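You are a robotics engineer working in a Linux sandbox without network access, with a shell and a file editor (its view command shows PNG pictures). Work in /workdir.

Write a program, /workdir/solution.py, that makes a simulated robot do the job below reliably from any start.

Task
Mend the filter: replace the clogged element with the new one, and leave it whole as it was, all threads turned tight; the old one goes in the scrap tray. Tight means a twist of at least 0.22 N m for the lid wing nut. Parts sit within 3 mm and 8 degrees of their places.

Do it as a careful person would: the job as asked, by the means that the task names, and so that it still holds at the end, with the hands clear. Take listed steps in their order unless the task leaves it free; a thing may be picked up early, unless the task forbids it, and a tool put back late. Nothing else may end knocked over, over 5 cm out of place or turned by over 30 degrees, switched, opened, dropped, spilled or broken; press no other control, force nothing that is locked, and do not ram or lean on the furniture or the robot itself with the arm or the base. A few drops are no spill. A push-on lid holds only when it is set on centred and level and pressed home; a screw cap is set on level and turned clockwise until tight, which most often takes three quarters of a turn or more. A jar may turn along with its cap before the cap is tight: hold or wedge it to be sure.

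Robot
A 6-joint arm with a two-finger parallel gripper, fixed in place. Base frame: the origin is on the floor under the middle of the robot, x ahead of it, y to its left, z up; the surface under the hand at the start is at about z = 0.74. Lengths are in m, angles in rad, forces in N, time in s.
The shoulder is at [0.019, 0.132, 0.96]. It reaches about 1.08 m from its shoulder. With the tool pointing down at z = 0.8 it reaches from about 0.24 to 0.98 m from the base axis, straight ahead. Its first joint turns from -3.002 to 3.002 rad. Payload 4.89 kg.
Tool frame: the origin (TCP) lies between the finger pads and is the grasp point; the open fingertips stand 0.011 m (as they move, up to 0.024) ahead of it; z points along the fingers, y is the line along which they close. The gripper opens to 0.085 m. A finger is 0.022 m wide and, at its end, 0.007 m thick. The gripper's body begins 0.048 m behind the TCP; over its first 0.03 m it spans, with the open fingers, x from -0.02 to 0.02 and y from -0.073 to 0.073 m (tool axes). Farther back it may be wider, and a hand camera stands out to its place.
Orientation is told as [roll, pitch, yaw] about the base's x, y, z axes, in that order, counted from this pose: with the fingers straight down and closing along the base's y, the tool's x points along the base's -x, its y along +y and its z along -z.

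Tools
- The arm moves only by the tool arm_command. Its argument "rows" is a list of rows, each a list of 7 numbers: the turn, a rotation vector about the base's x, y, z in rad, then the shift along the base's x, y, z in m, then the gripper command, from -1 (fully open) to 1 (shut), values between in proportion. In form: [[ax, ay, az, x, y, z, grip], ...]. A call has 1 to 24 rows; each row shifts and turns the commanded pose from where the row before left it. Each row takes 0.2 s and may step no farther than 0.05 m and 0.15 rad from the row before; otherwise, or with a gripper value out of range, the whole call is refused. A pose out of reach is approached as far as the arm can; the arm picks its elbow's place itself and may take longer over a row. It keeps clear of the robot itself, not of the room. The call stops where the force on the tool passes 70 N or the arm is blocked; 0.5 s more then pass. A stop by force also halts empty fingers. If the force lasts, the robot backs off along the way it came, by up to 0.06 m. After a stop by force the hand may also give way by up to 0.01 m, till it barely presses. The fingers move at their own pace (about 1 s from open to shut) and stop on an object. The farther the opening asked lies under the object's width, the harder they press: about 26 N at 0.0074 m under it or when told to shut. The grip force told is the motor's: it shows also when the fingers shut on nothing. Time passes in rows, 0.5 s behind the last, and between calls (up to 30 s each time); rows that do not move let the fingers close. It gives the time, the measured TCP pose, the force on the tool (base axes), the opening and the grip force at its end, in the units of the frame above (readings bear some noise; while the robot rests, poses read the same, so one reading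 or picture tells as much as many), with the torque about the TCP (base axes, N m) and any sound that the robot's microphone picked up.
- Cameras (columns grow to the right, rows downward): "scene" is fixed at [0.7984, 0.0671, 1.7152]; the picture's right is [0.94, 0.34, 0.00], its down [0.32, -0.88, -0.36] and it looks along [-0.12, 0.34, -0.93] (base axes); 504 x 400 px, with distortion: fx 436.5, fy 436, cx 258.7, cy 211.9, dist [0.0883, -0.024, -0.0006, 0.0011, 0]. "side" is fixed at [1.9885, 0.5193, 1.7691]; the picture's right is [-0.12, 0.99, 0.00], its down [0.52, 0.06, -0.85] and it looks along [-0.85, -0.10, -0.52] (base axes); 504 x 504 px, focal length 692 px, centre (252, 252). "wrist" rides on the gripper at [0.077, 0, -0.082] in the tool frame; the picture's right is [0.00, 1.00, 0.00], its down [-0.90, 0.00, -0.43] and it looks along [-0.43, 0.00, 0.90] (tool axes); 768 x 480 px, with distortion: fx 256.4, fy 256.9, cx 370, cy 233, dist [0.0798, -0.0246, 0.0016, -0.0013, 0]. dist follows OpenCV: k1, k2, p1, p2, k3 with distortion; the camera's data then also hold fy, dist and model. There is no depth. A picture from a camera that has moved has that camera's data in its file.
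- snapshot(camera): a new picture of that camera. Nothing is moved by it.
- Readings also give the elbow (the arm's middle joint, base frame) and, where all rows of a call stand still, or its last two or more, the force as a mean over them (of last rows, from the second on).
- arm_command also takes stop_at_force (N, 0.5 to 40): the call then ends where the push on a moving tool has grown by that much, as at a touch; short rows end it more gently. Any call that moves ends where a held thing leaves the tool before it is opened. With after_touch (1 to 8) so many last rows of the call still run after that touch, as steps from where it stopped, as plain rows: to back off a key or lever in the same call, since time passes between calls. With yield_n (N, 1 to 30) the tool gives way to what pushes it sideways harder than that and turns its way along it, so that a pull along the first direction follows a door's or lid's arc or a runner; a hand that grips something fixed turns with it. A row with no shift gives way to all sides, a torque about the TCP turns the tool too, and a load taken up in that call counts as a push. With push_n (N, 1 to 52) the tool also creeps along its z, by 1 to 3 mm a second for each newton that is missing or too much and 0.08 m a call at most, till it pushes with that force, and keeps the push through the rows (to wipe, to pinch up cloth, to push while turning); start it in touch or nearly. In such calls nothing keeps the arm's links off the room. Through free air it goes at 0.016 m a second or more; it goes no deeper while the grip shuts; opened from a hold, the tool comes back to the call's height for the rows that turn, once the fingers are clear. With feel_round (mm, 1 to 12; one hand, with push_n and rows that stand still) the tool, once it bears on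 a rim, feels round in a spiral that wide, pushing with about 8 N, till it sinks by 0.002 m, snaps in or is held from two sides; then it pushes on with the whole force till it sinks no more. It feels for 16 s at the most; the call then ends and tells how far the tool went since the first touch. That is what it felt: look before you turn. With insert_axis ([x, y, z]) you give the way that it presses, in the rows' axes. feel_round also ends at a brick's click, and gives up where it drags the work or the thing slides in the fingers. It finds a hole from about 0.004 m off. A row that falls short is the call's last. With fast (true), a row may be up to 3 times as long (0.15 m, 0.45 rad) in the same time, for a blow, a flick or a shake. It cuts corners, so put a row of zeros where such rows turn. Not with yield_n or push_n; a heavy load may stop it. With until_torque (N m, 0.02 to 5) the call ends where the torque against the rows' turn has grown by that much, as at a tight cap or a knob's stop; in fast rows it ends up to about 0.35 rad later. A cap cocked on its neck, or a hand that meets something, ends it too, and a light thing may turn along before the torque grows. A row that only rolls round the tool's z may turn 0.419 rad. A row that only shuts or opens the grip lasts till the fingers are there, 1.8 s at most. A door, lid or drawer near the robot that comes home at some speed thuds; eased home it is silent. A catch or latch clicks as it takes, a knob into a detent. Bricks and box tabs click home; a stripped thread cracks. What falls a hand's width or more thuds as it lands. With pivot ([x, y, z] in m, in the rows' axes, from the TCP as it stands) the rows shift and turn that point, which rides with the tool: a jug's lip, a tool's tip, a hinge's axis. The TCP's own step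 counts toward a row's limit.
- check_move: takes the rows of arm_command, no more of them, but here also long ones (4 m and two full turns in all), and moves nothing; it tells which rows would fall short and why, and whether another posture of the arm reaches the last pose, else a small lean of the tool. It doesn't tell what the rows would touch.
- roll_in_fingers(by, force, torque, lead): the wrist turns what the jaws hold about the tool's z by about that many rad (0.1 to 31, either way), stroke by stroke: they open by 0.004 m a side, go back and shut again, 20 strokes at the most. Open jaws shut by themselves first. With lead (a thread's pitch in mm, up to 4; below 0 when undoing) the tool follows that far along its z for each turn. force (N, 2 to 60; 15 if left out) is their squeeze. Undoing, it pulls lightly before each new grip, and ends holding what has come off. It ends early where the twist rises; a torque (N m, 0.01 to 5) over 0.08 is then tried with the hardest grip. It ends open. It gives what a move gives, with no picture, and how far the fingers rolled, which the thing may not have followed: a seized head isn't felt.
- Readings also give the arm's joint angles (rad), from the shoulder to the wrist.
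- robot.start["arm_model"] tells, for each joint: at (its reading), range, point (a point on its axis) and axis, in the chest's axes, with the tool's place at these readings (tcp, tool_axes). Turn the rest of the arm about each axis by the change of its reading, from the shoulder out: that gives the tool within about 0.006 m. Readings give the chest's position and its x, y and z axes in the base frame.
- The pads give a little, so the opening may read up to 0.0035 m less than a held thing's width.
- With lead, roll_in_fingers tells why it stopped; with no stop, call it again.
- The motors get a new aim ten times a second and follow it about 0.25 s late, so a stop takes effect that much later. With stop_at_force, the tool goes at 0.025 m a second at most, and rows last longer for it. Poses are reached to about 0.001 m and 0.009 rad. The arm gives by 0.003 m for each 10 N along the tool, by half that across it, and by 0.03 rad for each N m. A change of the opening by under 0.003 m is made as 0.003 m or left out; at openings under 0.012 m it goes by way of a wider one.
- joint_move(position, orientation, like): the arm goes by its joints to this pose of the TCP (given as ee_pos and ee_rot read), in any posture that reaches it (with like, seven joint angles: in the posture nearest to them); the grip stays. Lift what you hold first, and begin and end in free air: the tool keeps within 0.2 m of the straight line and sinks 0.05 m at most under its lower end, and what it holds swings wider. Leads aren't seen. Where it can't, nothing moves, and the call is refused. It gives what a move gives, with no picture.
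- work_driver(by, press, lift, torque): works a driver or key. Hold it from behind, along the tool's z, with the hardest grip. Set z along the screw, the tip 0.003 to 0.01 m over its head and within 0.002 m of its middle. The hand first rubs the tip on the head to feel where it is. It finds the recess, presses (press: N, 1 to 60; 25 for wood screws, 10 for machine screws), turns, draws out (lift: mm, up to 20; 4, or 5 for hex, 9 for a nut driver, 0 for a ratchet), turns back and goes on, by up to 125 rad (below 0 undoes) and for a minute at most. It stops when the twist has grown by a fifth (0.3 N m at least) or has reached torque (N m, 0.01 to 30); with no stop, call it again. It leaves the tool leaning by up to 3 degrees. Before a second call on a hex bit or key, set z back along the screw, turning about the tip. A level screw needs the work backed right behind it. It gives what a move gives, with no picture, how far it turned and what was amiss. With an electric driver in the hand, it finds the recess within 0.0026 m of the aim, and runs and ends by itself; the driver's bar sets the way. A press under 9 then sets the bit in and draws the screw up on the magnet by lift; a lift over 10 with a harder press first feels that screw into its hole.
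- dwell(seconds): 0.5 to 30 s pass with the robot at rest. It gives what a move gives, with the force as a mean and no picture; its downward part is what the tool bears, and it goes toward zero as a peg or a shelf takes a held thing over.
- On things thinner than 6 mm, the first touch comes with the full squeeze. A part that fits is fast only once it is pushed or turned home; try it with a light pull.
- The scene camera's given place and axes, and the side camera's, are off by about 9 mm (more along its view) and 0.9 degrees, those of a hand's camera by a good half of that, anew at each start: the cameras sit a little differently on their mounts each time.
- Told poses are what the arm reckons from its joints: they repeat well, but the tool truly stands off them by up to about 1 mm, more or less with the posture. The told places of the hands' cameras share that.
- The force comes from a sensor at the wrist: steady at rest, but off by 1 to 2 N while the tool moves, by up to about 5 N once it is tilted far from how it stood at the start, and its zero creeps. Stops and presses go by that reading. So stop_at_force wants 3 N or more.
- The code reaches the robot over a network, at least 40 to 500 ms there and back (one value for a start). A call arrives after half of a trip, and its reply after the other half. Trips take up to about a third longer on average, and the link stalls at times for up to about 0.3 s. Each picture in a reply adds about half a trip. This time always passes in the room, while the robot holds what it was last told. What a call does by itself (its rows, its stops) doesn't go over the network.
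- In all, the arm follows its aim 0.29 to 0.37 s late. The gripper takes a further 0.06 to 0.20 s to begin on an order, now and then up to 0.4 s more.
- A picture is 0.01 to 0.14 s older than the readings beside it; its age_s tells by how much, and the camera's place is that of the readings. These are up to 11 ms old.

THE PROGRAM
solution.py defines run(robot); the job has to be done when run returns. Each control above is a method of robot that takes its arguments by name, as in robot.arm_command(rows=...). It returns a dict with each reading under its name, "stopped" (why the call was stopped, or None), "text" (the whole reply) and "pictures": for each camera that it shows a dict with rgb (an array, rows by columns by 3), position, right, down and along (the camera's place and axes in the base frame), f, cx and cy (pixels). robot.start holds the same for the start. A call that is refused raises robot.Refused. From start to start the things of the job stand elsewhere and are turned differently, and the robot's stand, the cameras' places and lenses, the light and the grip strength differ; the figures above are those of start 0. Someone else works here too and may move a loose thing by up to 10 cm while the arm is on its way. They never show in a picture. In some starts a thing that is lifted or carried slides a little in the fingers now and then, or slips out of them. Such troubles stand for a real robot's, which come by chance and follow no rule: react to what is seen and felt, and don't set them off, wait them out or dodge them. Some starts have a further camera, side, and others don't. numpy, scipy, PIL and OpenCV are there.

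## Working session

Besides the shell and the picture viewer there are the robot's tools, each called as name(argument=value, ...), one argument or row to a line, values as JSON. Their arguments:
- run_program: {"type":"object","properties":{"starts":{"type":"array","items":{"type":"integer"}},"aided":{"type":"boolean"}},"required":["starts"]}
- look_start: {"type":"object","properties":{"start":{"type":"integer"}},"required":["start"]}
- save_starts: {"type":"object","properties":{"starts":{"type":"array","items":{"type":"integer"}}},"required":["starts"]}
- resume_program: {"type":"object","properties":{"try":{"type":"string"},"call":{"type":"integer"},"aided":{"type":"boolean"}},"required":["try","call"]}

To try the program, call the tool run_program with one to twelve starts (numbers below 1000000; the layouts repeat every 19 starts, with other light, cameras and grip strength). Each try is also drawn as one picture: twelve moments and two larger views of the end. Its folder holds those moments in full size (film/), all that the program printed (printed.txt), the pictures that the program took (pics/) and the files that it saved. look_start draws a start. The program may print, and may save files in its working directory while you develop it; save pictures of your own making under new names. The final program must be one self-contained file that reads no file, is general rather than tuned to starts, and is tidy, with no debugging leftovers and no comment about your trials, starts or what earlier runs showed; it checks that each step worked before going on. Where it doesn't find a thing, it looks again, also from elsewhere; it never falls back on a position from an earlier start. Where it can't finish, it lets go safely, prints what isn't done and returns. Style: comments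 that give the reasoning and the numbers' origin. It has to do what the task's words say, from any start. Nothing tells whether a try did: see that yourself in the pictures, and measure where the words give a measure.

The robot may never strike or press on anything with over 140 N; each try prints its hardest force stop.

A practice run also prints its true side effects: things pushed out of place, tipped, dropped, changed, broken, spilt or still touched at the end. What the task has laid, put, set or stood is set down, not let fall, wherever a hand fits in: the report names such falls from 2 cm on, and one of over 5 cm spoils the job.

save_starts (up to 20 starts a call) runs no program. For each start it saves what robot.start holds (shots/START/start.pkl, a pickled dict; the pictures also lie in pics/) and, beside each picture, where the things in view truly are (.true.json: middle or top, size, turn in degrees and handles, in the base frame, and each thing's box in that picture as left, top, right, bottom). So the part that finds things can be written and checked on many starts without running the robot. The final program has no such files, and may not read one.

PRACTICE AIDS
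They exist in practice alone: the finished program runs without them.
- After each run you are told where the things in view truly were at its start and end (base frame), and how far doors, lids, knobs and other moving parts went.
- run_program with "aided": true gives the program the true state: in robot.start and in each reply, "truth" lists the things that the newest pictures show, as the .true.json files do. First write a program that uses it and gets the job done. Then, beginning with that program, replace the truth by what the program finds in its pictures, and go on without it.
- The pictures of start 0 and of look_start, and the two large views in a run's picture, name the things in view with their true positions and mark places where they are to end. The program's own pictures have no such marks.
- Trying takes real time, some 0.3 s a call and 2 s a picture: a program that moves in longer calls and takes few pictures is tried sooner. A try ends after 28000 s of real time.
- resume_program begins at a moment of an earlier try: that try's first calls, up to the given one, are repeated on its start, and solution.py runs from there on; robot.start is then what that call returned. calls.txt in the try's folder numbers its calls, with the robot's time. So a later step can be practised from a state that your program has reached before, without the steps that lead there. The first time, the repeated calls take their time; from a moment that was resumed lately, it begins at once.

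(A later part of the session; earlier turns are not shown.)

```bash
cd /workdir && cat > dev/top.sh <<'E'
for d in runs/$1*; do echo == $d; grep -h 'FOUND\|STOOD\|CYCLE\|!!\|TRACK FAILED\|Error\|grip ROUGH\|out of reach' $d/log.txt | sed 's/  */ /g; s/\. .* out of reach, approached as far as the arm can//' | cut -c1-100 | awk '{k=$3 $4 $5 $6; if (k==p) c++; else c=0; p=k; if (c<2) print}'; done
E
bash dev/top.sh 026
```

```text
== runs/026_start1012
213 433 FOUND spring err [-0.5 0.5 0.4] yaw 0.0 tilt 90
247 499 STOOD spring err [0.1 0. 0.5] yaw 0.0 tilt 0
280 572 TRACK FAILED wing nut 2 pic 52 s 0.48 c 0.15 moved [-2.1 -1.2 -0. ] 3.6 err [ 0.3 -0.6 -0.1]
288 587 TRACK FAILED wing nut 2 pic 54 s 0.27 c 0.00 moved [2. 2.5 0. ] 13.6 err [-1.2 4.6 1. ] yaw 
304 619 FOUND wing nut err [-0.9 -0.8 1.4] yaw -0.8 tilt 119
304 619 !! Unfinished the hand cannot get at the wing nut where it is
304 619 CYCLE FAILED wing nut the hand cannot get at the wing nut where it is
316 641 CYCLE FAILED spring harness found no spot
355 718 FOUND wing nut err [0.1 0.2 0.5] yaw -0.0 tilt 0
372 748 STOOD wing nut err [-0.5 -0.6 0.5] yaw -0.4 tilt 0
415 828 FOUND new element err [-0. 0.3 -0.4] yaw 0.0 tilt 90
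466 928 STOOD new element err [-0.3 -0. -0. ] yaw 0.0 tilt 0
496 993 FOUND wing nut err [-0.2 0.4 0. ] yaw -2.7 tilt 90
505 1010 !! Setback the arm was stopped: stopped in row 1: the held thing left the tool; the command
510 1016 TRACK FAILED wing nut 1 pic 118 s 0.22 c 0.00 moved [ 0.2 -2. -0. ] 15.8 err [30.1 -2.9 1. 
577 1150 STOOD wing nut err [-0.9 -0.5 0.5] yaw 0.2 tilt 0
== runs/026_start1013
215 462 FOUND spring err [ 0.1 -0. 0.4] yaw 0.0 tilt 90
248 527 STOOD spring err [-0. 0.2 0.5] yaw 0.0 tilt 0
265 561 !! Unfinished the wing nut is nowhere to be seen
265 561 CYCLE FAILED wing nut the wing nut is nowhere to be seen
267 593 !! Setback there is no clear way for the arm
267 593 CYCLE FAILED spring there is no clear way for the arm
269 598 !! Setback there is no clear way for the arm
269 598 CYCLE FAILED wing nut there is no clear way for the arm
271 604 !! Setback there is no clear way for the arm
271 604 CYCLE FAILED new element there is no clear way for the arm
== runs/026_start1014
211 397 TRACK FAILED spring 2 pic 34 s 0.28 c 0.00 moved [-2.1 0.7 0. ] -3.9 err [-4.6 -0.9 0.4] yaw
216 410 TRACK FAILED spring 2 pic 36 s 0.28 c 0.00 moved [0.3 0.4 0. ] -2.7 err [ 0.6 -2.1 -4.6] yaw
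249 480 FOUND spring err [-4.9 1.1 0.4] yaw 0.0 tilt 90
257 493 !! Setback the fingers did not close on the spring
280 535 !! Setback the fingers did not close on the spring
318 600 TRACK FAILED spring 2 pic 74 s 0.25 c 0.00 moved [-0.8 -1. 0.1] 1.0 err [-4.4 3.4 0.4] yaw 0
332 626 !! Setback the fingers did not close on the spring
380 702 STOOD spring 
409 755 FOUND wing nut 
457 831 STOOD wing nut 
484 881 TRACK FAILED spring 2 pic 125 s 0.29 c 0.00 moved [-0.3 -1.5 -0. ] 2.6 err [-3.1 0.8 0.4] ya
489 894 TRACK FAILED spring 2 pic 127 s 0.29 c 0.00 moved [ 1.5 -1.8 0.1] 6.5 err [-3.3 0.6 -2.8] ya
493 902 FOUND spring err [-4.1 -4.5 -3.1] yaw 0.0 tilt 90
493 902 grip ROUGH width 23 opening 43 lean 0 cpu 0.9
496 908 TRACK FAILED spring 1 pic 130 s 0.35 c 0.29 moved [ 1. 1.7 -0. ] -4.5 err [-4.1 -4.5 -3.1] y
540 981 STOOD spring err [-0. -0.1 0.5] yaw 0.0 tilt 0
572 1042 FOUND wing nut err [0.2 1.5 0. ] yaw 0.2 tilt 90
572 1042 grip ROUGH width 28 opening 48 lean 0 cpu 0.9
601 1084 !! Setback the fingers did not close on the wing nut
632 1142 STOOD wing nut err [0.3 0.1 0.5] yaw 0.5 tilt 0
665 1208 TRACK FAILED spring 2 pic 181 s 0.26 c 0.00 moved [-0. 1.5 0. ] -3.7 err [-3.6 2.7 0.4] yaw
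673 1222 TRACK FAILED spring 2 pic 183 s 0.28 c 0.00 moved [-0.2 2.4 0. ] 2.4 err [-3.6 2.5 0.4] yaw
687 1251 FOUND spring err [-1.7 3.2 -6.7] yaw 0.0 tilt 90
687 1251 !! Unfinished the hand cannot get at the spring where it is
687 1251 CYCLE FAILED spring the hand cannot get at the spring where it is
718 1327 FOUND new element err [ 0.1 -0.3 -0.4] yaw 0.0 tilt 90
766 1406 STOOD new element err [0.3 0.4 0. ] yaw 0.0 tilt 0
795 1459 FOUND wing nut err [ 0.3 -0.2 0.5] yaw -0.2 tilt 0
811 1482 STOOD wing nut err [ 0.7 -0.1 0.5] yaw 0.3 tilt 0
843 1549 FOUND wing nut err [-0.1 -0.4 0. ] yaw 0.6 tilt 90
843 1549 grip ROUGH width 22 opening 42 lean 14 cpu 1.4
869 1588 !! Setback the arm was stopped: stopped in row 1: the force on the tool passed its limit at
873 1592 TRACK FAILED wing nut 1 pic 241 s 0.27 c 0.00 moved [ 6. 1.4 -0. ] -18.9 err [-4.6 -4.9 0. 
891 1630 grip ROUGH width 30 opening 50 lean 0 cpu 0.7
920 1676 !! Setback the fingers did not close on the wing nut
944 1722 TRACK FAILED wing nut 1 pic 265 s 0.27 c 0.00 moved [-1.5 1.4 -0.1] -5.3 err [-0.9 -0.8 0. 
965 1760 TRACK FAILED wing nut 1 pic 273 s 0.29 c 0.00 moved [-1.3 0.8 -0. ] -2.5 err [-0.2 -0.6 0. 
967 1764 !! Setback the arm was stopped: stopped in row 1: the held thing left the tool; the command
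972 1769 TRACK FAILED wing nut 1 pic 274 s 0.06 c 0.00 moved [ 3.7 -5. -0. ] 16.4 err [46.8 8.4 1. ]
974 1773 TRACK FAILED wing nut 1 pic 275 s 0.05 c 0.00 moved [ 4.4 -4.2 0. ] 17.1 err [46.8 8.4 1. ]
976 1777 !! Setback the fingers did not close on the wing nut
992 1807 grip ROUGH width 33 opening 53 lean 14 cpu 1.3
1010 1839 TRACK FAILED wing nut 1 pic 285 s 0.22 c 0.00 moved [-0.6 -2.4 -0. ] 8.3 err [ 8.5 -1.2 -0
1071 1942 STOOD wing nut err [ 0.4 -0.1 0.5] yaw 0.3 tilt 0
== runs/026_start1015
214 495 FOUND spring err [-4.3 -0.4 0.4] yaw 0.0 tilt 90
220 509 TRACK FAILED spring 1 pic 36 s 0.23 c 0.00 moved [ 0.3 -0.8 0. ] -1.3 err [-4.3 -0.4 0.4] ya
268 612 STOOD spring err [-0.7 0.4 0.5] yaw 0.0 tilt 0
299 689 FOUND wing nut err [-0.3 0.1 0.5] yaw -0.1 tilt 0
315 721 STOOD wing nut err [-0.7 -0.4 0.5] yaw -0.1 tilt 0
345 789 FOUND spring err [-0.7 1.1 0.4] yaw 0.0 tilt 90
378 859 STOOD spring err [0.4 1. 0.5] yaw 0.0 tilt 0
407 927 FOUND wing nut err [0.2 0.3 0.5] yaw 0.1 tilt 0
423 957 STOOD wing nut err [-0.4 -0.2 0.5] yaw 0.5 tilt 0
455 1029 FOUND spring err [0.5 0.2 0.4] yaw 0.0 tilt 90
491 1113 STOOD spring err [-0.5 0.7 0.5] yaw 0.0 tilt 0
521 1195 FOUND new element err [-0.1 0.8 -1.2] yaw 0.0 tilt 90
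590 1349 STOOD new element err [-0.5 -0.2 0. ] yaw 0.0 tilt 0
593 1354 TRACK FAILED wing nut 1 pic 144 s 0.11 c 0.00 moved [-3.3 -2.4 -0. ] -14.0 err [-8.7 31.6 0
634 1457 FOUND wing nut err [-0.6 0.3 0.5] yaw 0.4 tilt 0
650 1487 STOOD wing nut err [-0.6 0.3 0.5] yaw -0.3 tilt 0
696 1596 FOUND wing nut err [-0.3 0.5 0.5] yaw 0.2 tilt 0
712 1625 STOOD wing nut err [-0.5 0.7 0.5] yaw 0.8 tilt 0
== runs/026_start1016
164 344 !! Setback a part slipped out of the fingers
178 376 grip ROUGH width 74 opening 83 lean 0 cpu 0.6
194 407 TRACK FAILED lid 1 pic 30 s 0.16 c 0.00 moved [-2.2 -1.3 -0.1] -1.0 err [11. 8.3 0.5] yaw -0
250 517 FOUND spring err [-0.5 0.1 0.4] yaw 0.0 tilt 90
284 583 STOOD spring err [-0.6 -0.3 0.5] yaw 0.0 tilt 0
315 650 FOUND wing nut err [0.3 0.5 0.5] yaw 0.6 tilt 0
346 700 STOOD wing nut err [-0.8 -0.1 0.5] yaw 0.4 tilt 0
376 765 FOUND spring err [0.3 0.1 0.4] yaw 0.0 tilt 90
408 816 STOOD spring err [-0.9 -0.2 0.5] yaw 0.0 tilt 180
441 875 !! Unfinished the wing nut is nowhere to be seen
441 875 CYCLE FAILED wing nut the wing nut is nowhere to be seen
443 907 !! Setback there is no clear way for the arm
443 907 CYCLE FAILED spring there is no clear way for the arm
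445 913 !! Setback there is no clear way for the arm
445 913 CYCLE FAILED new element there is no clear way for the arm
447 918 !! Setback there is no clear way for the arm
447 918 CYCLE FAILED wing nut there is no clear way for the arm
== runs/026_start1017
210 390 FOUND spring err [0.3 0. 0.4] yaw 0.0 tilt 90
243 446 STOOD spring err [ 0.2 -0.3 0.5] yaw 0.0 tilt 0
252 460 !! Setback a part slipped out of the fingers
252 460 CYCLE FAILED wing nut a part slipped out of the fingers
280 509 TRACK FAILED spring 2 pic 55 s 0.29 c 0.00 moved [ 1.8 1.4 -0.1] -8.4 err [-0.1 -0.2 0.4] ya
299 555 FOUND spring err [ 0.3 -0.2 0.4] yaw 0.0 tilt 90
310 573 !! Setback a part slipped out of the fingers
329 606 TRACK FAILED spring 1 pic 73 s 0.05 c 0.00 moved [-2.5 1.3 -0. ] 0.0 err [ -1.9 -55.8 0.5] y
357 652 STOOD spring err [0.9 0.5 0.5] yaw 0.0 tilt 0
368 667 CYCLE FAILED wing nut a part slipped out of the fingers
397 718 FOUND spring err [0.4 0.4 0.4] yaw 0.0 tilt 90
429 770 STOOD spring err [0.2 0.2 0.5] yaw 0.0 tilt 0
457 824 FOUND new element err [ 0.5 -0.2 -0.4] yaw 0.0 tilt 90
489 876 STOOD new element err [-0.3 0.1 0. ] yaw 0.0 tilt 0
```

```bash
cd /workdir; f() { sed -n "/^ *$2 /,/^ *$3 /p" runs/026_start$1/log.txt | grep -v '  > ' | sed 's/  */ /g' | cut -c1-${4:-200}; echo ----; }; f 1012 496 506; f 1014 860 871 260; f 1014 594 602; f 1013 260 266; f 1016 436 442
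```

```text
496 993 track wing nut 2 pic 114 s 0.34 c 0.77 moved [ 0.7 0. -0. ] 0.4 err [-0.2 0.4 0. ] yaw -2.7 tilt 90
496 993 FOUND wing nut err [-0.2 0.4 0. ] yaw -2.7 tilt 90
496 993 grip exact width 40 opening 60 lean 30 cpu 0.1
497 995 . 3 d [ 0. 0. 40.] r 0.00 -> [547.2 271.7 869.1] w 59.1 F [ 0.5 0.4 -0.9] Mz 0.00 q6 1.00
498 1000 . 17 d [ 20.6 -12. 0. ] r 1.61 -> [568.1 260.4 868.4] w 59.1 F [-1.2 -0.1 -0.4] Mz -0.05 q6 -0.81
499 1001 . 3 d [ 0. 0. -42.5] r 0.00 -> [568.7 260.4 826.1] w 59.1 F [-1. -0.4 0.9] Mz -0.03 q6 -0.81
500 1001 track wing nut 1 pic 115 s 0.48 c 0.47 moved [1.2 0.2 0. ] 4.5 err [0.3 1.1 0. ] yaw 1.8 tilt 90
501 1005 . 5 d [ 15.7 19. -43.9] r 0.08 {'stop_at_force': 5} -> [584.3 279.3 782.6] w 59.1 F [-1.1 -0.2 0.7] Mz -0.05 q6 -0.86
502 1005 track wing nut 1 pic 116 s 0.37 c 0.31 moved [0.2 0. 0.1] 4.3 err [-0.2 1.5 0. ] yaw 6.1 tilt 90
502 1005 track wing nut 2 pic 116 s 0.43 c 0.45 moved [-0.2 -0.2 0.1] -3.0 err [0.1 1.1 0. ] yaw 3.1 tilt 90
503 1008 . 6 d [ 5.3 8.6 -17.9] r 0.03 {'stop_at_force': 4} -> [589.5 287.5 764.5] w 59.1 F [-1.2 -0.3 0.4] Mz -0.05 q6 -0.87
504 1008 colour at grip 0.25
505 1010 . 1 d [0. 0. 0.] r 0.00 -> [588.9 287.4 766.6] w 15.6 F [-1.7 -1. 1.1] Mz -0.03 q6 -0.87 stopped in row 1: the held thing left the tool; the commanded pose is now the measured one
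505 1010 !! Setback the arm was stopped: stopped in row 1: the held thing left the tool; the commanded pose is now the measured one
506 1012 . 1 d [0. 0. 0.] r 0.00 -> [588.9 287.5 766.5] w 60.0 F [-1. -1. 0.] Mz -0.01 q6 -0.87
----
860 1575 . 2 d [0. 0. 7.7] r 0.00 -> [651.9 355. 831.5] w 60.0 F [ 1.5 -0.2 -0.8] Mz -0.08 q6 -0.37
861 1579 . 16 d [-14.3 -14.2 0. ] r 1.81 -> [637.4 341.5 831.7] w 60.0 F [ 1.6 -0.4 -0.9] Mz -0.03 q6 -2.25
862 1579 track wing nut 1 pic 237 s 0.36 c 0.82 moved [-0.5 0. -0. ] -9.6 err [-1.1 0.3 0. ] yaw -7.6 tilt 90
862 1579 grip raising width 40 opening 60 lean 0 cpu 0.0
863 1580 . 3 d [-1. -1.9 0. ] r -0.17 -> [636.4 339.7 831.6] w 60.0 F [ 1.6 -0.3 -0.3] Mz -0.01 q6 -2.08
864 1580 track wing nut 1 pic 238 s 0.37 c 0.81 moved [-0.5 -0.8 -0. ] 1.7 err [-1.5 -0.3 0. ] yaw -5.9 tilt 90
865 1584 . 5 d [ -0.4 -0.7 -49.8] r 0.04 {'stop_at_force': 5} -> [635.7 339. 781.5] w 60.0 F [ 1.3 0. -0.3] Mz 0.00 q6 -2.11
866 1584 track wing nut 1 pic 239 s 0.36 c 0.78 moved [ 0.2 0.8 -0. ] -3.4 err [-1.6 0.1 0. ] yaw -9.3 tilt 90
866 1584 track wing nut 2 pic 239 s 0.36 c 0.81 moved [-0. -0. -0.1] 0.3 err [-1.6 0.1 0. ] yaw -9.0 tilt 90
867 1586 . 6 d [ 0.2 0.4 -14. ] r -0.05 {'stop_at_force': 4} -> [636.2 339.5 767.4] w 60.0 F [ 1.4 -0.3 -0.8] Mz -0.02 q6 -2.07
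868 1586 colour at grip 0.77
869 1588 . 1 d [0. 0. 0.] r 0.00 -> [637.1 339.9 771.8] w 13.9 F [ 0.1 -1.7 1.3] Mz 0.00 q6 -2.07 stops so far: 1, the hardest at 70 N stopped in row 1: the force on the tool passed its limit at 70 N (the readings are from after the stop); the commanded pose i
869 1588 !! Setback the arm was stopped: stopped in row 1: the force on the tool passed its limit at 70 N (the readings are from after the stop); the commanded pose is now the measured one
870 1589 . 1 d [0. 0. 0.] r 0.00 -> [637.2 340. 771.6] w 59.5 F [ 0.9 -1.2 -0.4] Mz -0.02 q6 -2.07 stops so far: 1, the hardest at 70 N
871 1591 . 3 d [-0.1 -0.2 30. ] r 0.00 -> [636.1 339.5 801.6] w 59.5 F [ 0.9 0.3 -1.2] Mz -0.03 q6 -2.07 stops so far: 1, the hardest at 70 N
----
594 1074 track wing nut 1 pic 160 s 0.43 c 0.82 moved [ 1.5 -0. -0. ] -6.7 err [-0.7 0.6 0. ] yaw -1.3 tilt 90
594 1074 grip exact width 40 opening 60 lean 30 cpu 0.1
595 1076 . 3 d [5.8 0.2 0. ] r -0.12 -> [413.1 440.5 825.6] w 59.5 F [ 2.3 -0.3 0.3] Mz -0.21 q6 -0.73
596 1076 track wing nut 1 pic 161 s 0.45 c 0.82 moved [-0.4 -0. -0. ] 1.0 err [-0.9 0.6 0. ] yaw -0.4 tilt 90
597 1079 . 5 d [ 0.9 -24.7 -43.4] r 0.02 {'stop_at_force': 5} -> [414.2 416.5 782.2] w 59.5 F [2.3 1.6 0. ] Mz -0.21 q6 -0.78
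598 1079 track wing nut 1 pic 162 s 0.42 c 0.82 moved [ 1.1 1. -0. ] 0.3 err [0.3 1.6 0. ] yaw -0.1 tilt 90
598 1079 track wing nut 2 pic 162 s 0.34 c 0.82 moved [-0.3 -0.4 -0. ] 0.4 err [-0. 1.1 0. ] yaw 0.3 tilt 90
599 1082 . 6 d [ 1.3 -10.3 -17.5] r 0.01 {'stop_at_force': 4} -> [414.9 405.7 764.7] w 59.5 F [1.8 1. 0.7] Mz -0.18 q6 -0.80
600 1082 colour at grip 0.81
601 1084 . 1 d [0. 0. 0.] r 0.00 -> [415.1 407.2 766.6] w 16.8 F [1.4 1.8 6.2] Mz -0.21 q6 -0.80
601 1084 !! Setback the fingers did not close on the wing nut
602 1086 . 1 d [0. 0. 0.] r 0.00 -> [414.9 407.2 766.6] w 60.0 F [2.1 0.2 0. ] Mz -0.18 q6 -0.80
----
260 553 . 7 d [-6. 4.7 0. ] r 0.38 -> [658.6 414.5 825.4] w 16.7 F [ 0.8 0.1 -2.2] Mz -0.03 q6 -1.20
261 554 . 2 d [ 0. 0. -34.2] r 0.00 -> [658.6 414.4 791.6] w 16.7 F [ 0.9 -0.4 -2. ] Mz -0.05 q6 -1.21
261 554 TOPPLE wing nut
262 556 . 1 d [0. 0. 0.] r 0.00 -> [658.8 414.5 791.9] w 59.9 F [ 1. 0.4 -0.1] Mz -0.06 q6 -1.21
263 558 . 3 d [23.7 -9. 16.1] r 0.00 -> [682.2 405.8 807.2] w 59.6 F [ 0.7 0. -2. ] Mz -0.06 q6 -1.22
264 559 . 1 d [0. 0. 0.] r 0.00 -> [682.2 405.9 807.2] w 36.7 F [ 0.7 -0.1 -2. ] Mz -0.07 q6 -1.22
265 561 . 2 d [0. 0. 0.] r 0.00 -> [682.2 405.9 807.2] w 36.7 F [ 0.7 0. -1.9] Mz -0.05 q6 -1.22
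265 561 !! Unfinished the wing nut is nowhere to be seen
265 561 CYCLE FAILED wing nut the wing nut is nowhere to be seen
266 592 . 1 d [0. 0. 0.] r 0.00 -> [682.2 405.9 807.2] w 36.7 F [ 0.7 0.1 -2.2] Mz -0.04 q6 -1.22
----
436 868 . 3 d [17.8 6.3 -7.7] r 0.09 -> [593.6 348.1 866.9] w 16.8 F [-1.5 1.1 -0.2] Mz 0.22 q6 -1.61
437 869 . 4 d [ 0. 0. -72.1] r 0.00 -> [593.3 347.8 794.8] w 16.8 F [-1.1 1. 0. ] Mz 0.19 q6 -1.61
437 869 TOPPLE wing nut
438 871 . 1 d [0. 0. 0.] r 0.00 -> [593.4 347.8 794.8] w 60.7 F [-1.4 0.6 0.2] Mz 0.18 q6 -1.61
439 872 . 2 d [6. 3.1 3.3] r 0.00 -> [599.3 351.2 797.8] w 60.7 F [-1.4 1.3 -0.1] Mz 0.26 q6 -1.61
440 874 . 1 d [0. 0. 0.] r 0.00 -> [599.3 351.2 797.8] w 37.0 F [-1.4 0.7 -0.2] Mz 0.20 q6 -1.61
441 875 . 2 d [3. 1.6 1.6] r 0.00 -> [602. 353. 799.] w 37.0 F [-1. 0.5 -0.1] Mz 0.13 q6 -1.61
441 875 !! Unfinished the wing nut is nowhere to be seen
441 875 CYCLE FAILED wing nut the wing nut is nowhere to be seen
442 906 . 1 d [0. 0. 0.] r 0.00 -> [602. 353. 799.1] w 37.0 F [-1.1 0.7 0.3] Mz 0.18 q6 -1.61
----
```

```bash
cd /workdir && ls -la . src dev && wc -l src/*.py && cat build.sh
```

```text
.:
total 7504
drwxr-xr-x 10 agent agent    4096 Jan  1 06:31 .
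drwxr-xr-x 22 root  root     4096 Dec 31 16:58 ..
-rw-r--r--  1 agent agent   12787 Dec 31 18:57 aided.py
-rw-r--r--  1 agent agent   13542 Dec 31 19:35 aided2.py
-rwxr-xr-x  1 agent agent     221 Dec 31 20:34 build.sh
-rw-r--r--  1 agent agent  464910 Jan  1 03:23 c.png
-rw-r--r--  1 agent agent 1446715 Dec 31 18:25 c2.png
-rw-r--r--  1 agent agent     681 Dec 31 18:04 crop.py
drwxr-xr-x  2 agent agent    4096 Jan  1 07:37 dev
-rw-r--r--  1 agent agent     470 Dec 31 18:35 exp.py
-rw-r--r--  1 agent agent    2625 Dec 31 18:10 lib.py
-rw-r--r--  1 agent agent 3496576 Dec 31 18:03 m1.png
-rw-r--r--  1 agent agent 2069953 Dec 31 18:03 m2.png
drwxr-xr-x  2 agent agent    4096 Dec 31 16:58 pics
drwxr-xr-x 91 agent agent    4096 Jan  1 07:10 runs
drwxr-xr-x 61 agent agent    4096 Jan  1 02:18 shots
-rw-r--r--  1 agent agent   96543 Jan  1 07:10 solution.py
drwxr-xr-x  2 agent agent    4096 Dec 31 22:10 src
drwxr-xr-x  2 agent agent    4096 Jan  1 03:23 src_022
drwxr-xr-x  2 agent agent    4096 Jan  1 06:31 src_024
drwxr-xr-x  3 agent agent    4096 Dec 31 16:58 start0
-rw-r--r--  1 agent agent     899 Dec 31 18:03 tab.py
-rw-r--r--  1 agent agent     405 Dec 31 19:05 tr.py

dev:
total 948
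drwxr-xr-x  2 agent agent  4096 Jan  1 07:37 .
drwxr-xr-x 10 agent agent  4096 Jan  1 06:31 ..
-rw-r--r--  1 agent agent  2482 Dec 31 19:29 ba.py
-rw-r--r--  1 agent agent 44308 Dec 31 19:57 cal_011_start1.pkl
-rw-r--r--  1 agent agent 28708 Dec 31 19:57 cal_012_start2.pkl
-rw-r--r--  1 agent agent 45964 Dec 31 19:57 cal_012_start3.pkl
-rw-r--r--  1 agent agent 33580 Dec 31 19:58 cal_012_start4.pkl
-rw-r--r--  1 agent agent 66733 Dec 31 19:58 cal_012_start5.pkl
-rw-r--r--  1 agent agent 29620 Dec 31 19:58 cal_013_start1.pkl
-rw-r--r--  1 agent agent 34420 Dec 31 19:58 cal_013_start13.pkl
-rw-r--r--  1 agent agent 44980 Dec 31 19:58 cal_013_start14.pkl
-rw-r--r--  1 agent agent 39508 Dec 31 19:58 cal_013_start15.pkl
-rw-r--r--  1 agent agent 40732 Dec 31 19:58 cal_013_start16.pkl
-rw-r--r--  1 agent agent 27124 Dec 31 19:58 cal_013_start17.pkl
-rw-r--r--  1 agent agent 41092 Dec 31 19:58 cal_013_start18.pkl
-rw-r--r--  1 agent agent 32092 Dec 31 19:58 cal_013_start4.pkl
-rw-r--r--  1 agent agent 56404 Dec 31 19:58 cal_013_start6.pkl
-rw-r--r--  1 agent agent 34852 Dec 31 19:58 cal_013_start7.pkl
-rw-r--r--  1 agent agent 42364 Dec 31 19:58 cal_013_start8.pkl
-rw-r--r--  1 agent agent 29140 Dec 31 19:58 cal_013_start9.pkl
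-rw-r--r--  1 agent agent  1453 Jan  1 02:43 check.py
-rw-r--r--  1 agent agent  1005 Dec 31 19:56 data.py
-rw-r--r--  1 agent agent  2777 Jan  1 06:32 e1.py
-rw-r--r--  1 agent agent  2177 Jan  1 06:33 e2.py
-rw-r--r--  1 agent agent  4420 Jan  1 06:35 e3.py
-rw-r--r--  1 agent agent  3116 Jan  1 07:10 e4.py
-rw-r--r--  1 agent agent   924 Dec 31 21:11 exp_tight.py
-rw-r--r--  1 agent agent   608 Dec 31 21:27 exp_tight2.py
-rw-r--r--  1 agent agent  3008 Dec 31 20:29 mod.py
-rw-r--r--  1 agent agent  1382 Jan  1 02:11 new.py
-rw-r--r--  1 agent agent   879 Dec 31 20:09 o0.txt
-rw-r--r--  1 agent agent   747 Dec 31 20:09 o1.txt
-rw-r--r--  1 agent agent  1968 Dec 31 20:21 resid.py
-rw-r--r--  1 agent agent   281 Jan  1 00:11 sub.py
-rwxr-xr-x  1 agent agent   502 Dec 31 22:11 sum.sh
-rw-r--r--  1 agent agent   228 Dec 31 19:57 t1.py
-rw-r--r--  1 agent agent   778 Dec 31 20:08 t10.py
-rw-r--r--  1 agent agent   570 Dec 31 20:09 t11.py
-rw-r--r--  1 agent agent  1426 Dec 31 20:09 t12.py
-rw-r--r--  1 agent agent   447 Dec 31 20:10 t13.py
-rw-r--r--  1 agent agent  2006 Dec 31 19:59 t2.py
-rw-r--r--  1 agent agent   941 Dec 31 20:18 t20.py
-rw-r--r--  1 agent agent  1544 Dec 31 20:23 t21.py
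-rw-r--r--  1 agent agent   762 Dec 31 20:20 t22.py
-rw-r--r--  1 agent agent  2175 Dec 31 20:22 t23.py
-rw-r--r--  1 agent agent   603 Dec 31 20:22 t24.py
-rw-r--r--  1 agent agent  1434 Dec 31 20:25 t25.py
-rw-r--r--  1 agent agent  1641 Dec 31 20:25 t26.py
-rw-r--r--  1 agent agent   943 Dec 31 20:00 t3.py
-rw-r--r--  1 agent agent  2845 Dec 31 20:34 t30.py
-rw-r--r--  1 agent agent   797 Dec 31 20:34 t31.py
-rw-r--r--  1 agent agent   642 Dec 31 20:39 t32.py
-rw-r--r--  1 agent agent   558 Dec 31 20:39 t33.py
-rw-r--r--  1 agent agent   338 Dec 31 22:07 t34.py
-rw-r--r--  1 agent agent  3418 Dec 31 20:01 t4.py
-rw-r--r--  1 agent agent   711 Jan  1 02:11 t40.py
-rw-r--r--  1 agent agent   311 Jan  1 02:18 t41.py
-rw-r--r--  1 agent agent   633 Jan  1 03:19 t42.py
-rw-r--r--  1 agent agent  1016 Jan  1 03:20 t43.py
-rw-r--r--  1 agent agent  1319 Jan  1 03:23 t44.py
-rw-r--r--  1 agent agent  1251 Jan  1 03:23 t45.py
-rw-r--r--  1 agent agent  1596 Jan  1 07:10 t46.py
-rw-r--r--  1 agent agent  1542 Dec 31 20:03 t5.py
-rw-r--r--  1 agent agent   574 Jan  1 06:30 t50.py
-rw-r--r--  1 agent agent   234 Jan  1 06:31 t51.py
-rw-r--r--  1 agent agent  1991 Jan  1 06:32 t52.py
-rw-r--r--  1 agent agent   443 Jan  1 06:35 t53.py
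-rw-r--r--  1 agent agent   818 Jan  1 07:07 t54.py
-rw-r--r--  1 agent agent   658 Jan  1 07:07 t55.py
-rw-r--r--  1 agent agent   523 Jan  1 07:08 t56.py
-rw-r--r--  1 agent agent  1683 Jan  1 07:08 t57.py
-rw-r--r--  1 agent agent  1785 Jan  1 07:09 t58.py
-rw-r--r--  1 agent agent  2340 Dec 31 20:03 t6.py
-rw-r--r--  1 agent agent   648 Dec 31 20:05 t7.py
-rw-r--r--  1 agent agent   797 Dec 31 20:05 t8.py
-rw-r--r--  1 agent agent   766 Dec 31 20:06 t9.py
-rw-r--r--  1 agent agent  7400 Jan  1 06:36 tail.py
-rw-r--r--  1 agent agent   292 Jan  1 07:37 top.sh
-rw-r--r--  1 agent agent  2001 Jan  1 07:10 topple.py

src:
total 112
drwxr-xr-x  2 agent agent  4096 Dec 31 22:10 .
drwxr-xr-x 10 agent agent  4096 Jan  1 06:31 ..
-rw-r--r--  1 agent agent  5694 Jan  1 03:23 a_geometry.py
-rw-r--r--  1 agent agent  3010 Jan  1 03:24 b_shapes.py
-rw-r--r--  1 agent agent  5097 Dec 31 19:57 c_views.py
-rw-r--r--  1 agent agent  3728 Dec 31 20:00 d_fit.py
-rw-r--r--  1 agent agent  5455 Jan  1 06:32 e_paint.py
-rw-r--r--  1 agent agent 11383 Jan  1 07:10 f_search.py
-rw-r--r--  1 agent agent  9649 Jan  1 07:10 g_arm.py
-rw-r--r--  1 agent agent  5511 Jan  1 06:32 h_scene.py
-rw-r--r--  1 agent agent 23025 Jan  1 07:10 i_handler.py
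-rw-r--r--  1 agent agent 14590 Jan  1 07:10 j_job.py
  160 src/a_geometry.py
   60 src/b_shapes.py
  101 src/c_views.py
   69 src/d_fit.py
  104 src/e_paint.py
  206 src/f_search.py
  200 src/g_arm.py
  121 src/h_scene.py
  427 src/i_handler.py
  302 src/j_job.py
 1750 total
#!/bin/bash
# build.sh [extra dev files...]
cd /workdir; cat src/*.py "$@" > solution.py; python -m pyflakes solution.py 2>/dev/null | head; python -c "import ast;ast.parse(open('solution.py').read())"; wc -l solution.py
```

```bash
cd /workdir && cat src/g_arm.py
```

```text
# ----------------------------------------------------------------------------- the arm

DOWN = pose(turn=PI * Y)    # the tool's axes with the fingers straight down, at yaw 0
STILL = np.zeros(6)
BRISK, GUARDED, CREEP = 35 * MM, 20 * MM, 2 * MM    # steps of a row: in free air, near things, at a touch


class Setback(Exception):
    """An attempt has failed. After a fresh look it can be made again."""


class Unfinished(Exception):
    """The job can't go on."""


def tool_pose(at, yaw, lean=(0, 0, 0)):
    return pose(at, lean) @ pose(turn=yaw * Z) @ DOWN


def backed(T, by):
    """The tool's pose drawn back along its own axis."""
    return T @ pose(-by * Z)


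def lean_and_yaw(T):
    lean = unit(np.cross(-Z, T[:3, 2])) * np.arccos(np.clip(-T[2, 2], -1, 1))
    return lean, heading((pose(turn=-lean) @ T @ DOWN)[:3, 0])


def line(A, B, pace, roll=0.0):
    """Tool poses from A to B, one for each row. Of the ways round it takes the one nearest to roll."""
    (lean_a, yaw_a), (lean_b, yaw_b) = lean_and_yaw(A), lean_and_yaw(B)
    shift, lean, roll = B[:3, 3] - A[:3, 3], lean_b - lean_a, roll + wrap(yaw_b - yaw_a - roll)
    rows = int(max(length(shift) / pace, (abs(roll) + length(lean)) / 0.14)) + 1    # a row may turn 0.15 rad
    return [tool_pose(A[:3, 3] + t * shift, yaw_a + t * roll, lean_a + t * lean) for t in np.linspace(0, 1, rows + 1)]


class Linkage:
    """The arm's six joints, to tell beforehand what it can reach and where its links will be."""

    def __init__(self, start):
        model, chest = start['arm_model'], pose(start['chest position'])
        chest[:3, :3] = np.transpose(start['chest axes'])
        self.real = [i for i, (low, high) in enumerate(model['range']) if high > low]
        self.home, self.range = np.array(model['at'])[self.real], np.array(model['range'])[self.real]
        self.points = carry(chest, model['point'])[self.real]
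        self.axes = unit(np.array(model['axis'])[self.real] @ chest[:3, :3].T)
        self.tool = chest @ pose(model['tcp'], Rotation.from_matrix(np.transpose(model['tool_axes'])).as_rotvec())
        # Rows of spheres stand for the links. The upper arm's housings are 0.12 m thick, the other
        # links 0.09 m; 0.01 m more allows for the model's own error.
        shoulder, elbow, wrist, middle, last = self.points[1:]
        upper = elbow + self.axes[1] * ((shoulder - elbow) @ self.axes[1])
        centre = middle + self.axes[4] * ((last - middle) @ self.axes[4])
        links = [(1, shoulder, upper, 0.07), (2, elbow, wrist, 0.055), (3, wrist, middle, 0.055),
                 (4, middle, centre, 0.055), (5, centre, last, 0.055)]
        self.links = [(joint, np.linspace(a, b, 12), radius) for joint, a, b, radius in links]

    def motions(self, joints):
        """For each posture and each joint, how the link behind it has moved since the start."""
        T, motions = np.eye(4), []
        for point, axis, turn in zip(self.points, self.axes, (joints - self.home).T):
            step = np.tile(np.eye(4), (len(joints), 1, 1))
            step[:, :3, :3] = Rotation.from_rotvec(np.outer(turn, axis)).as_matrix()
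            step[:, :3, 3] = point - step[:, :3, :3] @ point
            T = T @ step
            motions.append(T)
        return np.stack(motions, 1)

    def spheres(self, joints):
        motions = self.motions(joints)
        return np.vstack([np.c_[carry(m[joint], points), np.full(len(points), radius)]
                          for m in motions for joint, points, radius in self.links])

    def solve(self, goals, joints=None, spare=0.12):
        """The joints for each tool pose, and whether it is reached with spare rad left at each joint.

        Without joints to begin from, the posture is that of the start, swung round to the goal.
        """
        goals, free = np.array(goals), joints is None
        if free:
            joints = np.tile(self.home, (len(goals), 1))
            swing = wrap(heading((goals[:, :3, 3] - self.points[0]).T) - heading(self.tool[:3, 3] - self.points[0]))
            joints[:, 0] += swing
            joints[:, 5] += swing + lean_and_yaw(self.tool)[1] - np.array([lean_and_yaw(T)[1] for T in goals])
        for _ in range(14):
            motions = self.motions(joints)
            tool = motions[:, -1] @ self.tool
            axes, points = (np.einsum('njab,jb->nja', motions[..., :3, :3], v) for v in (self.axes, self.points))
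            points += motions[..., :3, 3]
            J = np.concatenate([np.cross(axes, tool[:, None, :3, 3] - points), axes], -1)
            turn = Rotation.from_matrix(goals[:, :3, :3] @ tool[:, :3, :3].transpose(0, 2, 1)).as_rotvec()
            miss = np.c_[goals[:, :3, 3] - tool[:, :3, 3], turn]
            step = np.linalg.solve(J @ J.transpose(0, 2, 1) + 1e-4 * np.eye(6), J @ miss[..., None])[..., 0]
            joints = joints + step / np.maximum(1, abs(step).max(1, keepdims=True) / 0.4)
        if free:
            joints[:, 5] = wrap(joints[:, 5])
        inside = ((joints > self.range[:, 0] + spare) & (joints < self.range[:, 1] - spare)).all(1)
        # With the elbow or the wrist nearly straight, the arm follows its aim badly.
        bent = (joints[:, 2] > 3 * spare) & (np.sin(joints[:, 4]) > 3 * spare)
        # Below the shoulder, the wrist meets the robot's stand up to 0.27 m from the base's axis.
        outside = np.maximum(points[:, 3:5, 2] - self.points[1, 2] + 0.02, length(points[:, 3:5, :2]) - 0.27)
        return joints, (length(miss) < 1 * MM) & inside & bent & (outside.min(1) > spare / 4)


class Arm:
    """The robot's controls. Each move is reckoned from the measured pose, so errors don't add up."""

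    def __init__(self, robot):
        self.robot, self.reading, self.linkage = robot, robot.start, Linkage(robot.start)
        self.opening = self.width       # the opening asked for, 0 to squeeze
        self.held_width = 0
        self.mount = np.eye(4)

    @property
    def T(self):
        return pose(self.reading['ee_pos'], Rotation.from_euler('xyz', self.reading['ee_rot']).as_rotvec()) @ DOWN

    @property
    def joints(self):
        return np.array(self.reading['joint angles'])[self.linkage.real]

    @property
    def width(self):
        return self.reading['width']

    @property
    def lift_force(self):
        return self.reading['contact_force'][2]

    @property
    def twist(self):
        """The torque with which a held thing resists a clockwise turn."""
        return self.reading['moment'][2]

    def view(self, picture, mount=None):
        return View(picture, mount, placed(self.T, fingers(self.width) + knuckles(self.width)))

    def look(self):
        return self.view(self.robot.snapshot(camera='wrist')['pictures']['wrist'], self.mount)

    def send(self, steps, **options):
        """Runs rows of a turn and a shift each. Tells whether the stop set by the options ended them."""
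        grip = np.clip(1 - 2 * self.opening / 0.085, -1, 1)
        for first in range(0, len(steps), 24):
            rows = [np.append(step, grip).tolist() for step in steps[first:first + 24]]
            self.reading = self.robot.arm_command(rows=rows, **options)
            stopped = self.reading['stopped']
            if self.held_width and (self.width < 0.7 * self.held_width or 'left the tool' in (stopped or '')):
                self.held_width = 0
                raise Setback('a part slipped out of the fingers')
            if stopped and not options:
                raise Setback('the arm was stopped: ' + stopped)
            if stopped:
                return True
        return False

    def follow(self, poses, **options):
        """The last row stands still, so that the reading and a picture find the arm at rest."""
        steps = [np.r_[turn_between(A, B), B[:3, 3] - A[:3, 3]] for A, B in zip(poses, poses[1:])]
        stopped = self.send(steps + [STILL], **options)
        if not stopped and length(self.T[:3, 3] - poses[-1][:3, 3]) > 10 * MM:
            raise Setback('the arm fell short of a pose')
        return stopped

    def go(self, T, pace=BRISK):
        self.follow(line(self.T, T, pace))

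    def retreat(self, by):
        """Draws back along the tool's axis by so much, or as far as the arm can."""
        poses = [backed(self.T, way) for way in np.linspace(0, by, 9)]
        _, fine = self.linkage.solve(poses[1:], np.tile(self.joints, (8, 1)), spare=0.08)
        self.go(poses[np.cumprod(fine).sum()], GUARDED)

    def ease(self, T, force, creep=0.0):
        """Goes to T unless it touches something first, and tells whether it did.

        The last creep metres go at 10 mm/s: the arm stops 0.3 s late, and each mm of that adds 2.5 N.
        """
        way = self.T[:3, 3] - T[:3, 3]
        near = shifted(T, unit(way) * min(creep, length(way)))
        return self.follow(line(self.T, near, GUARDED) + line(near, T, CREEP)[1:], stop_at_force=force)

    def shift(self, by):
        """A small step from the present aim, which keeps whatever strain there is."""
        self.send([np.r_[0, 0, 0, by], STILL, STILL])

    def roll(self, by, pace=0.4, **options):
        """Turns about the vertical, anticlockwise as seen from above, as far as the last joint can.

        Beyond that the other joints would try to make up the turn, and drag the work along.
        """
        by = np.clip(by, *(self.joints[5] - self.linkage.range[5, ::-1] + (0.1, -0.1)))
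        rows = int(np.ceil(abs(by) / pace))
        return self.send([np.r_[Z * by / max(rows, 1), 0, 0, 0]] * rows, **options)

    def grip(self, opening):
        self.opening, self.held_width = opening, 0
        self.send([STILL])
```

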